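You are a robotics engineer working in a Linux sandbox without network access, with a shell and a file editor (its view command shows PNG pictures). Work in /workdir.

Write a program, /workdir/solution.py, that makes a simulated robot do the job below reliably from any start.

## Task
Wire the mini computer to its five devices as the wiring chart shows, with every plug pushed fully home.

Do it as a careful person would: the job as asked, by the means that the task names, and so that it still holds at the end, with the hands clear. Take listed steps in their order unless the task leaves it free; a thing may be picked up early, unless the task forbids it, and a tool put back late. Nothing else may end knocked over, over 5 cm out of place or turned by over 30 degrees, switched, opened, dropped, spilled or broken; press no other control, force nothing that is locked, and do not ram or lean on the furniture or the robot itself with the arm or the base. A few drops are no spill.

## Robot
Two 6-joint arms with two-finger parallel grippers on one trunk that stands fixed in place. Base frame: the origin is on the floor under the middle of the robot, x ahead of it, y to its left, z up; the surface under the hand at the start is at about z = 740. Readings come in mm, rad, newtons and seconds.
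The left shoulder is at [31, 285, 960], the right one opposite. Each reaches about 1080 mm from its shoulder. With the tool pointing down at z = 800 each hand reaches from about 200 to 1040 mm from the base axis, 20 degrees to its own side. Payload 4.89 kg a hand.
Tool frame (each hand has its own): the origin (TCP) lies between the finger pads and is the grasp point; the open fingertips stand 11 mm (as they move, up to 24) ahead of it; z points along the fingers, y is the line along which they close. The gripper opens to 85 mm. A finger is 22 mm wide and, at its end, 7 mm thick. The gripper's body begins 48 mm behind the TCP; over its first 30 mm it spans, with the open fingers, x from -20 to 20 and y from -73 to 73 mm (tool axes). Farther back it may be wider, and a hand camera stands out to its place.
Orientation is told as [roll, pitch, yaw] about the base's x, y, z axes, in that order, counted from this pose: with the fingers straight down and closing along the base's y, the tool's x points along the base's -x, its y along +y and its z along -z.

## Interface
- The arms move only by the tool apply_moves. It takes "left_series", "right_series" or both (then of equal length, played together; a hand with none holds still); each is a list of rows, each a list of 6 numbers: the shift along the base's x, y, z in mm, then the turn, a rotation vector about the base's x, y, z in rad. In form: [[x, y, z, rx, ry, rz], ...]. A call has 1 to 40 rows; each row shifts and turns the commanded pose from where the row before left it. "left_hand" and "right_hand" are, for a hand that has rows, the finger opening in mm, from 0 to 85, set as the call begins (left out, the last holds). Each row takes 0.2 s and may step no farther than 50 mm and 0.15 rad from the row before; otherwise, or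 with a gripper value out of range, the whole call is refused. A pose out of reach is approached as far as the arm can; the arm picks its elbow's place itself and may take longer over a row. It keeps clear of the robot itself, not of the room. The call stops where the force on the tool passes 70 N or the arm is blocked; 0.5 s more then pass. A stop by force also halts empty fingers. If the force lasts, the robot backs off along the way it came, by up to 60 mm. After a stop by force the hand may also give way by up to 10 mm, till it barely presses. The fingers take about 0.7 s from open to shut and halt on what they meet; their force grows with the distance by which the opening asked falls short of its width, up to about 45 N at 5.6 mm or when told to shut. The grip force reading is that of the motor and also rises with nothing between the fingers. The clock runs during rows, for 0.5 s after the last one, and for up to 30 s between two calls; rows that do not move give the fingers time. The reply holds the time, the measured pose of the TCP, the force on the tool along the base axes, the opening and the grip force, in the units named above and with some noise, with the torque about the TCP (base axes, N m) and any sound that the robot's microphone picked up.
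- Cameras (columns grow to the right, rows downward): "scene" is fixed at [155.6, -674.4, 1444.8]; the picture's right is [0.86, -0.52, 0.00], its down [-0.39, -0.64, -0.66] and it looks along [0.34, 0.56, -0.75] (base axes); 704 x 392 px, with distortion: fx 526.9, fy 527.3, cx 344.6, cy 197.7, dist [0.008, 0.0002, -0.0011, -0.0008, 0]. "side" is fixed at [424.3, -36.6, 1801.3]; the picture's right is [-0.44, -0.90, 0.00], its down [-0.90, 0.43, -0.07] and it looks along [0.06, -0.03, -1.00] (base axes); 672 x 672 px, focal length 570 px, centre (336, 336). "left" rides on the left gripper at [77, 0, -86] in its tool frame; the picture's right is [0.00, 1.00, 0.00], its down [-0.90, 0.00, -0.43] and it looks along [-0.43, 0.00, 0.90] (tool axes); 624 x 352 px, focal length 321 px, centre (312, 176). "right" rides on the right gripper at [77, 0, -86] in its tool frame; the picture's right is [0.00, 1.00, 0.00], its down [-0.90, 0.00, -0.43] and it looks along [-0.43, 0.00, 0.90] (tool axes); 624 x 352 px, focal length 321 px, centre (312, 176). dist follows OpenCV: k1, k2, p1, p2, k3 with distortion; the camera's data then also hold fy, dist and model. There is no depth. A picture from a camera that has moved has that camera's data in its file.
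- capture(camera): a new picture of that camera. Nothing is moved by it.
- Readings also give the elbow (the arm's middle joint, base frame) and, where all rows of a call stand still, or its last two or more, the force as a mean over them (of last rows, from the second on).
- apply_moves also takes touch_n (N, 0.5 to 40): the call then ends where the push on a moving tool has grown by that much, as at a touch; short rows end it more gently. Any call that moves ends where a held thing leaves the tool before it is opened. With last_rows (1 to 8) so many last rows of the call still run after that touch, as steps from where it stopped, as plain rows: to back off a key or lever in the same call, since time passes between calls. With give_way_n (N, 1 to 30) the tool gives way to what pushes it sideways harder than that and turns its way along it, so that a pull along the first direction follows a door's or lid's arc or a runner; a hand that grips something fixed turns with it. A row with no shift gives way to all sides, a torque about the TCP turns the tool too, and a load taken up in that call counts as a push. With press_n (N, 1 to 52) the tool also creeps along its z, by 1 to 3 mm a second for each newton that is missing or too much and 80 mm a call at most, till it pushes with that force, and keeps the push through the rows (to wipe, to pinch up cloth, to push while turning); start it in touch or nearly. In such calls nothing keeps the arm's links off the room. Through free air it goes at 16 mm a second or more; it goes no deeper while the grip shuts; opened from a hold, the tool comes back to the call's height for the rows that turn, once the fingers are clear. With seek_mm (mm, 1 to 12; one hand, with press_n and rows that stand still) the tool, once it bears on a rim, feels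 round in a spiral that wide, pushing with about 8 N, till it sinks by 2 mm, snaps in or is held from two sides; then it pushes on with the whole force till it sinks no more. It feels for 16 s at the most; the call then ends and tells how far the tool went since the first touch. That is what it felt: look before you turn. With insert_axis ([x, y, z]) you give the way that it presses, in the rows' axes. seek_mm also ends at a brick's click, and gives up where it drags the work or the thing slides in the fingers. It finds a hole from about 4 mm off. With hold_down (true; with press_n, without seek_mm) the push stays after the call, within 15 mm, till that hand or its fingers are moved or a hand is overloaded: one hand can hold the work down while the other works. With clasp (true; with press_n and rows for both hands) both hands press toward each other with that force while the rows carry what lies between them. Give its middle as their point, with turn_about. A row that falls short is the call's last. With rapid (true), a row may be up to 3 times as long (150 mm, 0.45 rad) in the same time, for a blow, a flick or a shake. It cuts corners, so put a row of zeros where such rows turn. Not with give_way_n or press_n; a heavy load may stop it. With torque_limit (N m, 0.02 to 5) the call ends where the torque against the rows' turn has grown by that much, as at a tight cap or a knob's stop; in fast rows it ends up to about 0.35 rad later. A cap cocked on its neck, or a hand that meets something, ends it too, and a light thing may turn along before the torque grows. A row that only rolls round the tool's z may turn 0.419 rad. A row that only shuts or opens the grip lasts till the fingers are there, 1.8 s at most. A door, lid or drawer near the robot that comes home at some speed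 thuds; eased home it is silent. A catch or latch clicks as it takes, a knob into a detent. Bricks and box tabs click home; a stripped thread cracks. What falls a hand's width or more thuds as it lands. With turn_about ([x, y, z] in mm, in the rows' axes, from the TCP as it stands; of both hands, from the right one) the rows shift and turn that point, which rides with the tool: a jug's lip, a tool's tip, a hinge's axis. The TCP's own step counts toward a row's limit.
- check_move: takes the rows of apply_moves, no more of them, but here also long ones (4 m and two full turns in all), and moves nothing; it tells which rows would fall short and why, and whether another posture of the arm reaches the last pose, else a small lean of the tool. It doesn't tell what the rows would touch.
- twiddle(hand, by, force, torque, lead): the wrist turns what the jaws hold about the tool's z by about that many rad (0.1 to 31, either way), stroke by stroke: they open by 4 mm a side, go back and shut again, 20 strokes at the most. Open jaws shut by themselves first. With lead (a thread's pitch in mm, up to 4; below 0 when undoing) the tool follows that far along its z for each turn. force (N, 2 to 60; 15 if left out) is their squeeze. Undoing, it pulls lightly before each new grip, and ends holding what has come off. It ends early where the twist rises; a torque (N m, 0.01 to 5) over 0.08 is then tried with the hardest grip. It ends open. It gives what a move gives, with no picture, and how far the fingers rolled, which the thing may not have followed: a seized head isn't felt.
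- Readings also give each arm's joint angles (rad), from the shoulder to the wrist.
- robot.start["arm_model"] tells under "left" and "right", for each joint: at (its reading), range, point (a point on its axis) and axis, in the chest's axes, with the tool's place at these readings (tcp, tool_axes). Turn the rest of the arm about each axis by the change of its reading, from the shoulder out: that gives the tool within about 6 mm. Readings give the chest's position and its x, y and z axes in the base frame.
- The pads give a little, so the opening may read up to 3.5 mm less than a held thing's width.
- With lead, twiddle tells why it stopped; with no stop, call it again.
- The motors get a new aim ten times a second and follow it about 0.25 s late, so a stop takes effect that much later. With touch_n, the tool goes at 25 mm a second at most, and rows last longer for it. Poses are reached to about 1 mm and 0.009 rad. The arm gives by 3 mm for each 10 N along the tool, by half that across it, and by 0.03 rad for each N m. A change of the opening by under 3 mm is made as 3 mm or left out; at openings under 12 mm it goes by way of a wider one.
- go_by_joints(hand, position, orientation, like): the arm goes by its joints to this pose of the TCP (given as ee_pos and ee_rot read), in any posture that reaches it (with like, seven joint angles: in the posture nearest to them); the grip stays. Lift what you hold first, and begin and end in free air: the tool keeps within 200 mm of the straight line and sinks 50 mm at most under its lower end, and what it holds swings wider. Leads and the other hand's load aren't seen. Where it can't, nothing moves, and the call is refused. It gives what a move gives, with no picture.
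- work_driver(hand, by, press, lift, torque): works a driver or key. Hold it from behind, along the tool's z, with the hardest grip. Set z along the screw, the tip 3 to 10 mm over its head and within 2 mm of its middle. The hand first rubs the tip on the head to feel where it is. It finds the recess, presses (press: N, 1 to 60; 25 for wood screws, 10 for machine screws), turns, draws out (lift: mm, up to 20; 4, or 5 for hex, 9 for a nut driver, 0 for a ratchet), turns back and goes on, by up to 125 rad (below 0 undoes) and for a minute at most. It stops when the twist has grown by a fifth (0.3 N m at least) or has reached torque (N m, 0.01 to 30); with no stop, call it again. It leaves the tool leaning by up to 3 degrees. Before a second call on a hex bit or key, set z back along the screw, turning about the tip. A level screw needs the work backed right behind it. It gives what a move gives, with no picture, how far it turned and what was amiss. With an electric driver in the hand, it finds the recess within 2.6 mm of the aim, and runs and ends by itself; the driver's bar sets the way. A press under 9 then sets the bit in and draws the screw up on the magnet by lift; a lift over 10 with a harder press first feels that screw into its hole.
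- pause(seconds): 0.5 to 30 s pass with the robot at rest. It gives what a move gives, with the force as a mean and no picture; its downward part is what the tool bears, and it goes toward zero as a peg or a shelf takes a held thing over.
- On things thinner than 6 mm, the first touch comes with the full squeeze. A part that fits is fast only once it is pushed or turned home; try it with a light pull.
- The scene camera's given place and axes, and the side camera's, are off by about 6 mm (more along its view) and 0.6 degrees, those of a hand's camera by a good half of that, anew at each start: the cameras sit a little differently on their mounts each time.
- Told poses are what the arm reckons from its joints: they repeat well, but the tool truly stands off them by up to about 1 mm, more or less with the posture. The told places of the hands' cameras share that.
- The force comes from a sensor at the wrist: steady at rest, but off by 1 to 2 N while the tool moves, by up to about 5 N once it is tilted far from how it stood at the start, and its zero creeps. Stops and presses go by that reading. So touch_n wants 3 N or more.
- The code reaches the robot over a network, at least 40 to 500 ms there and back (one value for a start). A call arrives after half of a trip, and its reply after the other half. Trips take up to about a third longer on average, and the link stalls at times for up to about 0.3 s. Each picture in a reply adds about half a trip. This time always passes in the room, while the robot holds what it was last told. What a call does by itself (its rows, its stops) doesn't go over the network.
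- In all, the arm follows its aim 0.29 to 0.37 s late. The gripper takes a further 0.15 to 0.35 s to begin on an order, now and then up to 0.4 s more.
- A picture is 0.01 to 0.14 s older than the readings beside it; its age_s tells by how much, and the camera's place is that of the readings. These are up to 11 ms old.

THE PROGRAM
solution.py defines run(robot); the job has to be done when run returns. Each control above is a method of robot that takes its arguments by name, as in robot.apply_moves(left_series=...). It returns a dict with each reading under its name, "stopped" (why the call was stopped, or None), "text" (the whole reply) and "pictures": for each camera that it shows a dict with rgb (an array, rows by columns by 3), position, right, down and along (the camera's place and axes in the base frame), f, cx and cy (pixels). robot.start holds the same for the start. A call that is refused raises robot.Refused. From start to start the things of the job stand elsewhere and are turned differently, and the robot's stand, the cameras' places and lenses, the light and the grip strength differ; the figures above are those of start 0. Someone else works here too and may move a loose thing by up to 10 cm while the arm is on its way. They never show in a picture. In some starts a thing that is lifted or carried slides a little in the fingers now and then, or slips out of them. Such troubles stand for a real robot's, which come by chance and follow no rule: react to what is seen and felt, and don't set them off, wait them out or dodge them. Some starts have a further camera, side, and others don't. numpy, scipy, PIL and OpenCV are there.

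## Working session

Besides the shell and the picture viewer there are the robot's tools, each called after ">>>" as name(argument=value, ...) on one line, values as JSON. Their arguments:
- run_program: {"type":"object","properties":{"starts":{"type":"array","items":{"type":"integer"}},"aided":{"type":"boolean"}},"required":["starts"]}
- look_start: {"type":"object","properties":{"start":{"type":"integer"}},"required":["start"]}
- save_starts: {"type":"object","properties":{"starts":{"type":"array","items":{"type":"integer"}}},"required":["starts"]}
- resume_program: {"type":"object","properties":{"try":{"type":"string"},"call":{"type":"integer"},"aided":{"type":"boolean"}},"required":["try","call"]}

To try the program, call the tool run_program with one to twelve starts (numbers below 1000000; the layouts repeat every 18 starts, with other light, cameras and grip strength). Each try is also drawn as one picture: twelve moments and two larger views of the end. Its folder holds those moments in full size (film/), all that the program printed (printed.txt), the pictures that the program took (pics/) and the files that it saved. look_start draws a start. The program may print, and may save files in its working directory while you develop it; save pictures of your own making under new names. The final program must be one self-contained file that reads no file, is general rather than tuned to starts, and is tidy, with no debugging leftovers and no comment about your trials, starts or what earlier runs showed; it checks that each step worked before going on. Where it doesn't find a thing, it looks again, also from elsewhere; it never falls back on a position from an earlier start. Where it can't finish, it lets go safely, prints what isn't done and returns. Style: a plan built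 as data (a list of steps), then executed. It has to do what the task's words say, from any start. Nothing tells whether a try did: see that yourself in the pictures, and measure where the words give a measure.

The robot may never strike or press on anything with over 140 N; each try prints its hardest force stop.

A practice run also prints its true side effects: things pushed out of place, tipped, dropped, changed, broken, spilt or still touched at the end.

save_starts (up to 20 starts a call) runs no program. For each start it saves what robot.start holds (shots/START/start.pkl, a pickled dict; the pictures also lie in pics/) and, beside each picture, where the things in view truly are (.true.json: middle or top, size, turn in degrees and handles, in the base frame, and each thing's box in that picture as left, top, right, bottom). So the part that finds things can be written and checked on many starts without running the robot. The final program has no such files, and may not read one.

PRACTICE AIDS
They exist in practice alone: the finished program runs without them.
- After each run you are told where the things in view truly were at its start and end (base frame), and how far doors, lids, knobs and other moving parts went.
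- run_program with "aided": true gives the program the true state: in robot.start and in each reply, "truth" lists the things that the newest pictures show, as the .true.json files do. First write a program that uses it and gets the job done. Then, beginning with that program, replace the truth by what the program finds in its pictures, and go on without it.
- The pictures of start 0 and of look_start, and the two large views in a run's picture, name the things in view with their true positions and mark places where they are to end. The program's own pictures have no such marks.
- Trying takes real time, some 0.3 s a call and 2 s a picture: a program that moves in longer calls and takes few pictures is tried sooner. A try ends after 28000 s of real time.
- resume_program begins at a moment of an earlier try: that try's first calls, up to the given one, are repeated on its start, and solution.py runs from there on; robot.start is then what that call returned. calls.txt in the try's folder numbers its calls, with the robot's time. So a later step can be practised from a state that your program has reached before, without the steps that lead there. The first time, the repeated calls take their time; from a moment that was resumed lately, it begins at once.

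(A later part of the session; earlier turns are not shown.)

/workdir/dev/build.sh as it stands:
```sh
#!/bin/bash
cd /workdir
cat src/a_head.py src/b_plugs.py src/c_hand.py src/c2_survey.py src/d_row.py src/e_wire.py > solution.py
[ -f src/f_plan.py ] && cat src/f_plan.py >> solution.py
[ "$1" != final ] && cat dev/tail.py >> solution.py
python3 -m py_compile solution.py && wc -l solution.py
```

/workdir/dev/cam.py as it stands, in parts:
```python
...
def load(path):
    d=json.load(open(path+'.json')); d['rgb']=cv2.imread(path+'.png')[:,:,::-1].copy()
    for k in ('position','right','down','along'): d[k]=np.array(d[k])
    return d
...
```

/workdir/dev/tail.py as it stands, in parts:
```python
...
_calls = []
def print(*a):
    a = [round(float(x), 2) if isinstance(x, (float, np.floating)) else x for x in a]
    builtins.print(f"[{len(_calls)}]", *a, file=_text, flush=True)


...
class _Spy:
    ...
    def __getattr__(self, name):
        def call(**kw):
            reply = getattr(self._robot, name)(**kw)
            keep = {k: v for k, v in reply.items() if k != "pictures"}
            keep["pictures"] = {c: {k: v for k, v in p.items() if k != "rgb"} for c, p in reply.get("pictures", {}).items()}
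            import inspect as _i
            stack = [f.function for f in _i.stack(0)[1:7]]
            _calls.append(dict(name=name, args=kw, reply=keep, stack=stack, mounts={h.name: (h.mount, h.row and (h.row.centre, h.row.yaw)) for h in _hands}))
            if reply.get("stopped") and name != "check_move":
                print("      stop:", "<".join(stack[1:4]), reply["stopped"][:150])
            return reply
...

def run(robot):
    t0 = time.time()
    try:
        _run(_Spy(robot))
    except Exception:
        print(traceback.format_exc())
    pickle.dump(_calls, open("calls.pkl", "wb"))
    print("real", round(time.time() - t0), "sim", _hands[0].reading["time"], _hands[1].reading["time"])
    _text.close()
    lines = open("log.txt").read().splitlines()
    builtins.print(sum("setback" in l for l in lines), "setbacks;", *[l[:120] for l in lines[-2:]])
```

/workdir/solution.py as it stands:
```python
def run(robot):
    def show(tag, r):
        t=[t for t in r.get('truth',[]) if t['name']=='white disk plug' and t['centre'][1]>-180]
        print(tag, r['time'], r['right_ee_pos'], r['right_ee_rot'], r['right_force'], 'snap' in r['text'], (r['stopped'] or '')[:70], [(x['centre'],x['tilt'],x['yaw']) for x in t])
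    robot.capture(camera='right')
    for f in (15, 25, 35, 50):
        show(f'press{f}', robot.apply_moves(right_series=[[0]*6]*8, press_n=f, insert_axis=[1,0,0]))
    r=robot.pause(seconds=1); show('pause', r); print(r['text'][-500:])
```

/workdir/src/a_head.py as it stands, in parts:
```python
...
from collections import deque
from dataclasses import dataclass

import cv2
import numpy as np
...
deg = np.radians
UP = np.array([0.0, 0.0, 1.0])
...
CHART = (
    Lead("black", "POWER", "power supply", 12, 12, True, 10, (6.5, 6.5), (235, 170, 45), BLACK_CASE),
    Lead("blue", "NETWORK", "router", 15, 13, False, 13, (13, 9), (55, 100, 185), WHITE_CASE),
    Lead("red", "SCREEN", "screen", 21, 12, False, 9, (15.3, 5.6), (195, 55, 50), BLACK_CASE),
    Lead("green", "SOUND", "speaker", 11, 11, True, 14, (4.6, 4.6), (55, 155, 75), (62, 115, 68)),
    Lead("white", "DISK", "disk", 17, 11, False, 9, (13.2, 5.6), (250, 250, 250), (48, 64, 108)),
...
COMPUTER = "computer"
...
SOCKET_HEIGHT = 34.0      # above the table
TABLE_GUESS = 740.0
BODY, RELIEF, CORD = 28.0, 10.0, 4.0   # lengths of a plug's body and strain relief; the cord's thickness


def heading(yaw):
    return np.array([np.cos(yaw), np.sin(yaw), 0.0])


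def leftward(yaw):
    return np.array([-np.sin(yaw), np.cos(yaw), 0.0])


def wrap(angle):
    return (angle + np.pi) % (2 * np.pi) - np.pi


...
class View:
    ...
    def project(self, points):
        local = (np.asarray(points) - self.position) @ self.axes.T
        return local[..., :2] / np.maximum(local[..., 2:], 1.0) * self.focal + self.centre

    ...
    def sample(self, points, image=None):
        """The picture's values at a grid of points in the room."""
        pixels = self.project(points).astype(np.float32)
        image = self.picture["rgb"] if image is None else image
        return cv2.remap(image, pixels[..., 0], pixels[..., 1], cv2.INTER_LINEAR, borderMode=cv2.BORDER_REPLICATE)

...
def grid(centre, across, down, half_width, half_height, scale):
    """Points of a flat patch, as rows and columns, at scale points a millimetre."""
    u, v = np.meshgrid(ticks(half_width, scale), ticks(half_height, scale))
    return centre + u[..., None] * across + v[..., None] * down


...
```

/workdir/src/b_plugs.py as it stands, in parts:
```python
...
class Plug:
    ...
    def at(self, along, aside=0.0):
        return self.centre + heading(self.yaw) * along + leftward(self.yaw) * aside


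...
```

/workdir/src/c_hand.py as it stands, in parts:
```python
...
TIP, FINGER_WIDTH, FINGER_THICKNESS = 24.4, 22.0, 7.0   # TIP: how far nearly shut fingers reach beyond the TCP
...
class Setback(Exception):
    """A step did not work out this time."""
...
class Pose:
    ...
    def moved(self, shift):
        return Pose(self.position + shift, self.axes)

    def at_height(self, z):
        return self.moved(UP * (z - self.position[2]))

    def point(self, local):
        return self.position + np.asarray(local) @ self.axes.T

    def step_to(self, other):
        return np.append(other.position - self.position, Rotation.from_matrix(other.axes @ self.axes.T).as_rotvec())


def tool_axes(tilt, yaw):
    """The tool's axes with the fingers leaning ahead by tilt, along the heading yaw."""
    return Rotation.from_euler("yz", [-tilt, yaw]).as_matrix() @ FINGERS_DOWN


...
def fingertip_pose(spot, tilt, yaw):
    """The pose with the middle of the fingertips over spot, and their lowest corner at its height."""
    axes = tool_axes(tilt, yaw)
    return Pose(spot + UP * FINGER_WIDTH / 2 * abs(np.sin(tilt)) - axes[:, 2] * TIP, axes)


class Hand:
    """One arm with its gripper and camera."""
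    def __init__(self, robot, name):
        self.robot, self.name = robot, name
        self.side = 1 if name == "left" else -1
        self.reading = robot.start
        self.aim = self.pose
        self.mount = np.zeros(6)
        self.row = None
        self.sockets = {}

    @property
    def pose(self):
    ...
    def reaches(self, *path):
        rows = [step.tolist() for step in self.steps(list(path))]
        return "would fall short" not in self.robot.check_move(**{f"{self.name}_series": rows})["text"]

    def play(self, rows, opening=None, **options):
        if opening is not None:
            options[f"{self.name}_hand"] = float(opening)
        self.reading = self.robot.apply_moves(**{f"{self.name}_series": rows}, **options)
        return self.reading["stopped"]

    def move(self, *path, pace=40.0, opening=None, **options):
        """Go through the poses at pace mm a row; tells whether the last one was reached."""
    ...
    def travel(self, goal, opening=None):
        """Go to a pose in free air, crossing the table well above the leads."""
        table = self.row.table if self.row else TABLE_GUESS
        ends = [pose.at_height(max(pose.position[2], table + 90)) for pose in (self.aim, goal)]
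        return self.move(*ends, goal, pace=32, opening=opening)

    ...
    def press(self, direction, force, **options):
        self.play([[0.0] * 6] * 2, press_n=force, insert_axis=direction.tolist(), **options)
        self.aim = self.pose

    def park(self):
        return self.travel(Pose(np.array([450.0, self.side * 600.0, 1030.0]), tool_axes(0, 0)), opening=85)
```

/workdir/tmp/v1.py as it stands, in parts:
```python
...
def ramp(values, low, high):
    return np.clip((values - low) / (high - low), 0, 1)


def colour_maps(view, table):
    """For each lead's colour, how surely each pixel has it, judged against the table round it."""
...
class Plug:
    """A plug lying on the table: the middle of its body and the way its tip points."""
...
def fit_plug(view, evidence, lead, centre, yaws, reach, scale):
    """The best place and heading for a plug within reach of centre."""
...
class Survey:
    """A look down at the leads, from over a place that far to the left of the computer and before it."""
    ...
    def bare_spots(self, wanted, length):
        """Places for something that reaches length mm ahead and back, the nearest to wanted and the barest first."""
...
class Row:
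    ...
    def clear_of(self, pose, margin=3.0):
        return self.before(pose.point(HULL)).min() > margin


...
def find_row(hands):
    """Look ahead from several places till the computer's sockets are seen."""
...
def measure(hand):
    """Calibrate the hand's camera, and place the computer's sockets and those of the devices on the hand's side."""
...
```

View /workdir/tmp/m.png

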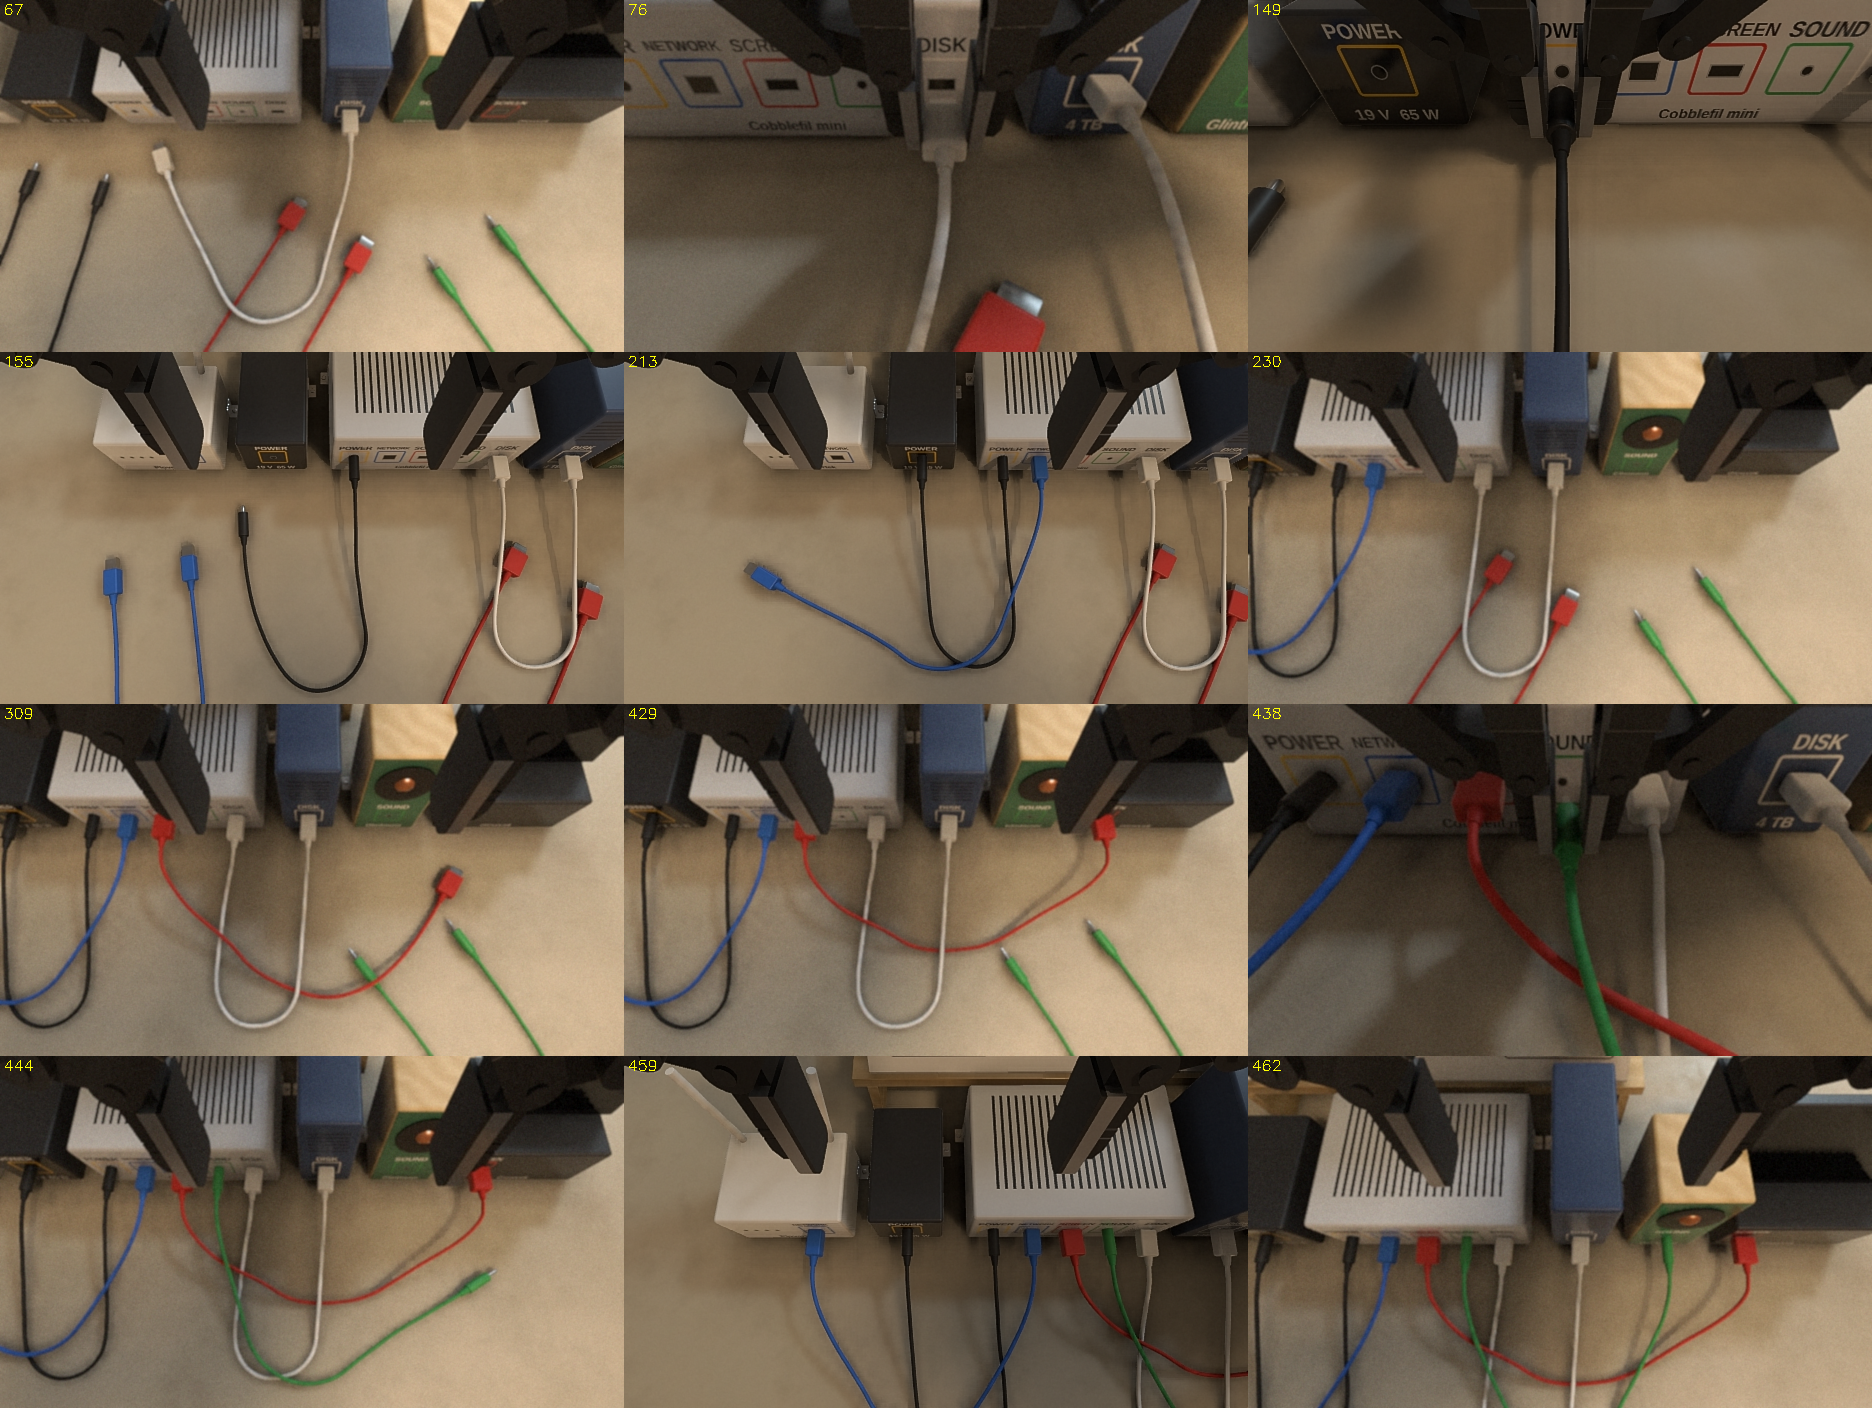

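```bash
cd /workdir && python3 - <<'E'
import pickle
C=pickle.load(open('runs/008_start0/calls.pkl','rb'))
r=C[62]['reply']; print([k for k in r if not k.startswith(('left','right'))]); print(r.get('heard')); print(r['text'][-420:])
E
python3 - <<'E'
s=open('/workdir/src/c_hand.py').read()
s=s.replace('''        self.sockets = {}
''','''        self.sockets = {}
        self.heard_snap = False
''')
s=s.replace('''        return self.reading["stopped"]
''','''        self.heard_snap |= any(line.startswith("heard") and "snap" in line for line in self.reading["text"].splitlines())
        return self.reading["stopped"]
''')
s=s.replace('''        self.play([[0.0] * 6] * 2, press_n=force, insert_axis=direction.tolist(), **options)
''','''        """Push along direction with that force. The push lasts: ease it off by a press of 1 N."""
        self.play([[0.0] * 6] * 7, press_n=force, insert_axis=direction.tolist(), **options)
''')
open('/workdir/src/c_hand.py','w').write(s)
E
cat > /workdir/src/e_wire.py <<'E'


# ---------------------------------------------------------------- handling the plugs

TILT = deg(20)       # of the fingers at a socket: it keeps the gripper's body off the devices
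SET_BACK = 5.0       # from the front of the plug's body to the fingers
GAP = 3.5            # between each open finger and what it is to take
ON_BODY = BODY / 2 - SET_BACK - FINGER_WIDTH / 2


@dataclass
class Grip:
    """A way to take a lying plug: along is the fingers' place on its axis, turn the tool's heading from the plug's."""
    tilt: float
    turn: float = 0.0
    along: float = ON_BODY

    def opening(self, lead):
        return (lead.width if self.along > -BODY / 2 - FINGER_WIDTH / 2 else 2 * CORD) + 2 * GAP

    def pose(self, plug, table):
        return fingertip_pose(np.append(plug.at(self.along)[:2], table + 0.8), self.tilt, plug.yaw + self.turn)

    def hover(self, plug, table):
        pose = self.pose(plug, table)
        return Pose(pose.point([-19, 0, -53]), pose.axes)

    def possible(self, hand, plug):
        path = [self.hover(plug, hand.row.table), self.pose(plug, hand.row.table)]
        return (abs(wrap(plug.yaw + self.turn - hand.row.yaw)) < deg(115) and all(map(hand.row.clear_of, path))
                and hand.reaches(path[0].moved(UP * 50), *path))


@dataclass
class Hold:
    """A plug in the fingers. front is the middle of its body's front, in the tool's frame."""
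    lead: Lead
    grip: Grip
    front: np.ndarray
    firm: bool

    def pose(self, front, yaw):
        axes = tool_axes(self.grip.tilt, wrap(yaw + self.grip.turn))
        return Pose(front - axes @ self.front, axes)


def clutter(view, maps, plug, table, along, inner, outer):
    """The area of other cords along the fingers' width, between inner and outer mm from the plug's axis."""
    points = grid(np.append(plug.at(along)[:2], table + 2 * CORD), heading(plug.yaw), leftward(plug.yaw),
                  FINGER_WIDTH / 2 + 2, outer, 2)
    others = view.sample(points, np.maximum.reduce([maps[lead.colour] for lead in CHART if lead != plug.lead]))
    return float(((others > 0.9) & (np.abs((points - plug.centre) @ leftward(plug.yaw)) >= inner)).sum() / 4)


def inspect(hand, plug, grip):
    """Hover over the plug and find it again, closely."""
    lead = plug.lead
    for _ in range(3):
        if not hand.travel(grip.hover(plug, hand.row.table), opening=85):
            raise Setback("the hand does not get over the plug")
        view = hand.look()
        maps = colour_maps(view, hand.row.table)
        seen = fit_plug(view, maps[lead.colour], lead, plug.centre, plug.yaw + deg(np.arange(-30, 31, 5)), 16, 1)
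        seen = fit_plug(view, maps[lead.colour], lead, seen.centre, seen.yaw + deg(np.arange(-5, 5.1, 0.5)), 3, 3)
        print("   inspect", seen)
        if seen.score < 0.5 or not grip.possible(hand, seen):
            break
        if np.linalg.norm(seen.centre - plug.centre) < 10 and abs(seen.yaw - plug.yaw) < deg(15):
            return seen, view, maps
        plug = seen
    raise Setback("the plug is not where it was")


def pick(hand, plug, grip):
    lead = plug.lead
    pose = grip.pose(plug, hand.row.table)
    hand.move(pose.moved(UP * 50), pace=12, opening=grip.opening(lead))
    hand.move(pose, pace=4, touch_n=4)
    short = hand.pose.position[2] - pose.position[2]
    hand.grip(0)
    print("   grasp short", round(short, 1), "opening", hand.opening)
    firm = short < 2.2 and -1.5 < hand.opening - lead.width < 1.0
    return Hold(lead, grip, (plug.at(BODY / 2) - hand.pose.position) @ hand.pose.axes * [1, 0, 1], firm)


def carry(hand, goal, height):
    """Take the held plug to goal by way of that height; it ends early if the cord pulls or the plug slips out."""
    return hand.move(hand.aim.at_height(height), goal.at_height(height), goal, pace=10, touch_n=9)


def let_go(hand):
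    hand.grip(min(max(hand.opening, 8) + 2 * GAP + 2, 85))
    hand.move(hand.aim.moved(UP * 20), hand.aim.moved(UP * 50 - heading(hand.row.yaw) * 15), pace=10)


def lay_ready(hand, hold, plug, survey):
    """Draw the held plug to a bare spot where it is easy to take, pointing toward the devices."""
    row, lead = hand.row, hold.lead
    off = wrap(plug.yaw - row.yaw)
    yaw = row.yaw + (np.sign(off) * deg(80) if hold.grip.turn else np.clip(off, -0.4, 0.4))
    for spot in survey.bare_spots(plug.centre - heading(plug.yaw) * 20, 20):
        laid = Plug(lead, spot + UP * lead.height / 2, yaw, 1.0)
        goal = hold.pose(laid.at(BODY / 2), yaw)
        spare = Plug(lead, laid.centre - heading(row.yaw) * 12, yaw, 1.0)
        if row.clear_of(goal) and Grip(TILT).possible(hand, spare):
            print("   lay ready", hold.grip, laid)
            far = np.linalg.norm(spot - plug.centre) > 70
            carry(hand, goal.moved(UP * 5), goal.position[2] + (25 if far else 6))
            hand.move(hand.aim.at_height(goal.position[2]), pace=2, touch_n=4)
            break
    let_go(hand)


def insert(hand, hold, socket):
    row, lead = hand.row, hold.lead
    ahead = heading(row.yaw)

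    def depth():
        return lead.pin - row.before(hand.pose.point(hold.front))

    ready = hold.pose(socket - ahead * (lead.pin + 15), row.yaw)
    arrived = carry(hand, ready, ready.position[2] + 24)
    if hand.opening < lead.width - 3.5:
        raise Setback("the plug slipped out")
    if arrived:
        hand.look()
        hand.heard_snap = False
        hand.move(hold.pose(socket, row.yaw), pace=2, touch_n=4)
        touched = depth()
        hand.press(ahead, 14)
        print("   touch", touched, "14N", depth(), hand.heard_snap)
        if not hand.heard_snap and depth() < min(touched + 1.5, 4.0):
            hand.press(ahead, 1)
            hand.look()
            hand.press(ahead, 10, seek_mm=6)
            print("   seek", depth(), hand.reading["stopped"], hand.pose.step_to(hold.pose(socket, row.yaw)) * [1, 1, 1, 57, 57, 57])
            hand.move(hold.pose(hand.pose.point(hold.front), row.yaw), pace=2)
        for force in (28, 40, 52):
            if not hand.heard_snap:
                hand.press(ahead, force)
                print("   press", force, depth(), hand.heard_snap)
        hand.press(ahead, 1)
        if hand.heard_snap:
            let_go(hand)
            return
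        hand.look()
        hand.move(hand.aim.moved(-ahead * 50), pace=5)
    hand.move(hand.aim.at_height(ready.position[2] - SOCKET_HEIGHT + lead.height / 2), pace=4, touch_n=4)
    raise Setback("the plug did not go home" if arrived else "the cord is caught")


def take(hand, plug, survey, attempt):
    """A firm hold on the plug; or None if the plug had to be laid ready first."""
    lead, table = plug.lead, hand.row.table
    grips = [Grip(TILT)] + [Grip(deg(tilt), turn) for turn in (0, np.pi) for tilt in (0, -10, 10, -20, 20)]
    grip = next((grip for grip in grips if grip.possible(hand, plug)), None)
    if grip is None:
        raise Setback("the plug lies out of reach")
    plug, view, maps = inspect(hand, plug, grip)
    between = clutter(view, maps, plug, table, grip.along, 0, grip.opening(lead) / 2 + 1)
    print("   clutter", between, clutter(view, maps, plug, table, grip.along, 0, grip.opening(lead) / 2 + 8))
    if between > 20:
        def trouble(other):
            half = other.opening(lead) / 2
            return (clutter(view, maps, plug, table, other.along, half - 2, half + FINGER_THICKNESS + 1)
                    + clutter(view, maps, plug, table, other.along, 0, half) / 3 + abs(other.along) / 2)

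        others = [Grip(tilt, grip.turn, along) for along in (ON_BODY, -26, -34, -42, -50) for tilt in [min(grip.tilt, deg(5))]]
        others = sorted((other for other in others if other.possible(hand, plug)), key=trouble) or [grip]
        print("   stations", [(o.along, trouble(o)) for o in others])
        grip = others[attempt // 2 % len(others)]
    hold = pick(hand, plug, grip)
    if hold.firm and grip is grips[0]:
        return hold
    lay_ready(hand, hold, plug, survey)
    return None


def connect(hands, lead, seated):
    hand = next((hand for hand in hands if (lead, lead.device) in hand.sockets), None)
    if hand is None:
        raise Setback(f"the {lead.device} was not found")
    for other in hands:
        if other is not hand and other.aim.position[1] * other.side < 590:
            other.park()
    row = hand.row
    attempt = 0
    while attempt < 6:
        free = [(lead, device) for device in (COMPUTER, lead.device) if (lead, device) not in seated]
        if not free:
            return
        try:
            middle = np.mean([row.aside(hand.sockets[lead, device]) for device in (COMPUTER, lead.device)])
            plugs = []
            for aside, before in ((middle, 170), (middle + hand.side * 150, 250), (middle - hand.side * 150, 250), (middle, 120)):
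                survey = Survey(hand, aside, before)
                plugs = [plug for plug in survey.plugs(lead) if not any(
                    np.linalg.norm(survey.view.project(plug.centre) - survey.view.project(hand.sockets[socket] - heading(row.yaw) * 14)) < 20
                    for socket in seated if socket[0] == lead)][:len(free)]
                print("  survey", plugs)
                if len(plugs) == len(free):
                    break
            if not plugs:
                raise Setback("no plug in view")
            plugs.sort(key=lambda plug: row.aside(plug.centre))
            free.sort(key=lambda socket: row.aside(hand.sockets[socket]))
            pairs = [(plugs[0], free[0], -1), (plugs[-1], free[-1], 1)]
            plug, socket, _ = max(pairs, key=lambda pair: pair[2] * (row.aside(hand.sockets[pair[1]]) - row.aside(pair[0].centre)))
            attempt += 1
            hold = take(hand, plug, survey, attempt - 1)
            if hold:
                insert(hand, hold, hand.sockets[socket])
                seated.add(socket)
                attempt = 0
                print("seated", socket)
        except Setback as setback:
            print("setback:", lead, setback)
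            attempt += 0 if plugs else 2
            let_go(hand)


def cord_course(hand, lead):
    """Where the lead's cord will hang once both plugs are in."""
    row = hand.row
    ends = [row.aside(hand.sockets[lead, device]) for device in (COMPUTER, lead.device)]
    half = abs(ends[1] - ends[0]) / 2
    depth = np.sqrt(max((LEAD_LENGTH / 2) ** 2 - half ** 2, 0))
    return np.array([row.at(np.mean(ends) + half * np.cos(t), BODY + RELIEF + depth * np.sin(t) ** 1.3, CORD)
                     for t in np.linspace(0, np.pi, 80)])


def best_order(hands):
    """The order of the leads in which the fewest plugs have to be taken from under another cord."""
    plugs, courses, covering = {}, {}, {}
    for hand in hands:
        survey = Survey(hand, hand.side * 170)
        for lead in CHART:
            if (lead, lead.device) in hand.sockets:
                plugs[lead], courses[lead] = survey.plugs(lead)[:2], cord_course(hand, lead)
                for other in CHART:
                    only = {colour: seen * (colour == other.colour) for colour, seen in survey.maps.items()}
                    covering[other, lead] = sum(min(1, clutter(survey.view, only, plug, hand.row.table, 0, 0, lead.width / 2 + 8) / 50)
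                                                for plug in plugs[lead]) + 0.5 * (2 - len(plugs[lead]))
        hand.park()

    def cost(first, later):
        near = [np.linalg.norm(courses[first] - plug.centre, axis=1).min() for plug in plugs[later]]
        return 1.5 * covering[later, first] + sum(ramp(-distance, -35, -15) for distance in near)

    costs = {pair: cost(*pair) for pair in permutations(plugs, 2)}
    print({pair: round(float(c), 1) for pair, c in costs.items() if c > 0.05})
    return min(permutations(plugs), key=lambda order: sum(costs[pair] for pair in combinations(order, 2)))


def run(robot):
    hands = [Hand(robot, "left"), Hand(robot, "right")]
    hands[1].park()
    find_row(hands)
    for hand in hands:
        measure(hand)
        print(hand.name, hand.mount, hand.row.centre, {k[0]: v for k, v in hand.sockets.items() if k[1] != COMPUTER})
        hand.park()
    seated = set()
    order = best_order(hands)
    print("order", order)
    for lead in order:
        connect(hands, lead, seated)
    for hand in hands:
        hand.park()
    for hand in hands:
        Survey(hand, hand.side * 140, 90)
        hand.park()
    print("RESULT", len(seated))
E
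python3 - <<'E'
s=open('/workdir/src/a_head.py').read()
s=s.replace('from dataclasses import dataclass\n','from dataclasses import dataclass\nfrom itertools import combinations, permutations\n')
s=s.replace("the cord's thickness\n","the cord's thickness\nLEAD_LENGTH = 400.0       # of the cord between its plugs\n")
open('/workdir/src/a_head.py','w').write(s)
s=open('/workdir/dev/tail.py').read()
s=s.replace('''if reply.get("stopped") and name != "check_move":
                print("      stop:", "<".join(stack[1:4]), reply["stopped"][:150])''','''stack = [f for f in stack if f not in ("play", "<genexpr>", "move")]
            if reply.get("stopped") and name != "check_move" and not (stack[0] in ("insert", "feel_table") and "as much as was asked" in reply["stopped"]):
                print("      stop:", "<".join(stack[:2]), reply["stopped"][:110])
            for line in reply.get("text", "").splitlines():
                if line.startswith("heard") and "snap" not in line:
                    print("      ", line)''')
s=s.replace('''def run(robot):
    t0''','''_insert = insert


def insert(hand, hold, socket):
    look = hand.look

    def spy_look():
        view = look()
        lead = hold.lead
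        T = [t for t in _calls[-1]["reply"].get("truth", []) if t["name"].startswith(lead.colour) and "plug" in t["name"]]
        front = hand.pose.point(hold.front)
        if T:
            t = min(T, key=lambda t: np.linalg.norm(np.array(t["centre"]) - front))
            print("      true-believed", np.array(t["centre"]) + heading(deg(t["yaw"] + 90)) * (19 - lead.pin / 2) - front, "yaw", t["yaw"] + 90, "tilt", t["tilt"], "open", hand.opening)
        _calls[-1]["hold"] = (lead.colour, hold.front, socket)
        return view

    hand.look = spy_look
    try:
        return _insert(hand, hold, socket)
    finally:
        del hand.look


def run(robot):
    t0''')
open('/workdir/dev/tail.py','w').write(s)
E
dev/build.sh
```

```text
['stopped', 'text', 'time', 'the right tool went since the first touch', 'chest position', 'chest axes', 'heard', 'stopped in row 2 (right hand)', 'truth', 'pictures']
snap
, 0.124]
right_elbow: [272.2, -385.0, 1326.8]
right joints allow a turn about the tool's z of: [2.793, -3.142]
the right tool went since the first touch: [7.9, 0.0, 1.5]
chest position: [-0.1, 0.1, 960.1]
chest axes: [[1.0, 0.0002, 0.0002], [-0.0002, 1.0, 0.0], [-0.0002, 0.0, 1.0]]
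heard: snap
stopped in row 2 (right hand): it sank and bears again, or is held from two sides; the commanded pose is now the measured one
909 solution.py
```

```bash
cd /workdir && sed -i 's|self.heard_snap \|= any(line.*|self.heard_snap \|= "snap" in str(self.reading.get("heard"))|' src/c_hand.py && grep -n heard_snap src/c_hand.py && dev/build.sh
```

```text
62:        self.heard_snap = False
87:        self.heard_snap |= "snap" in str(self.reading.get("heard"))
909 solution.py
```

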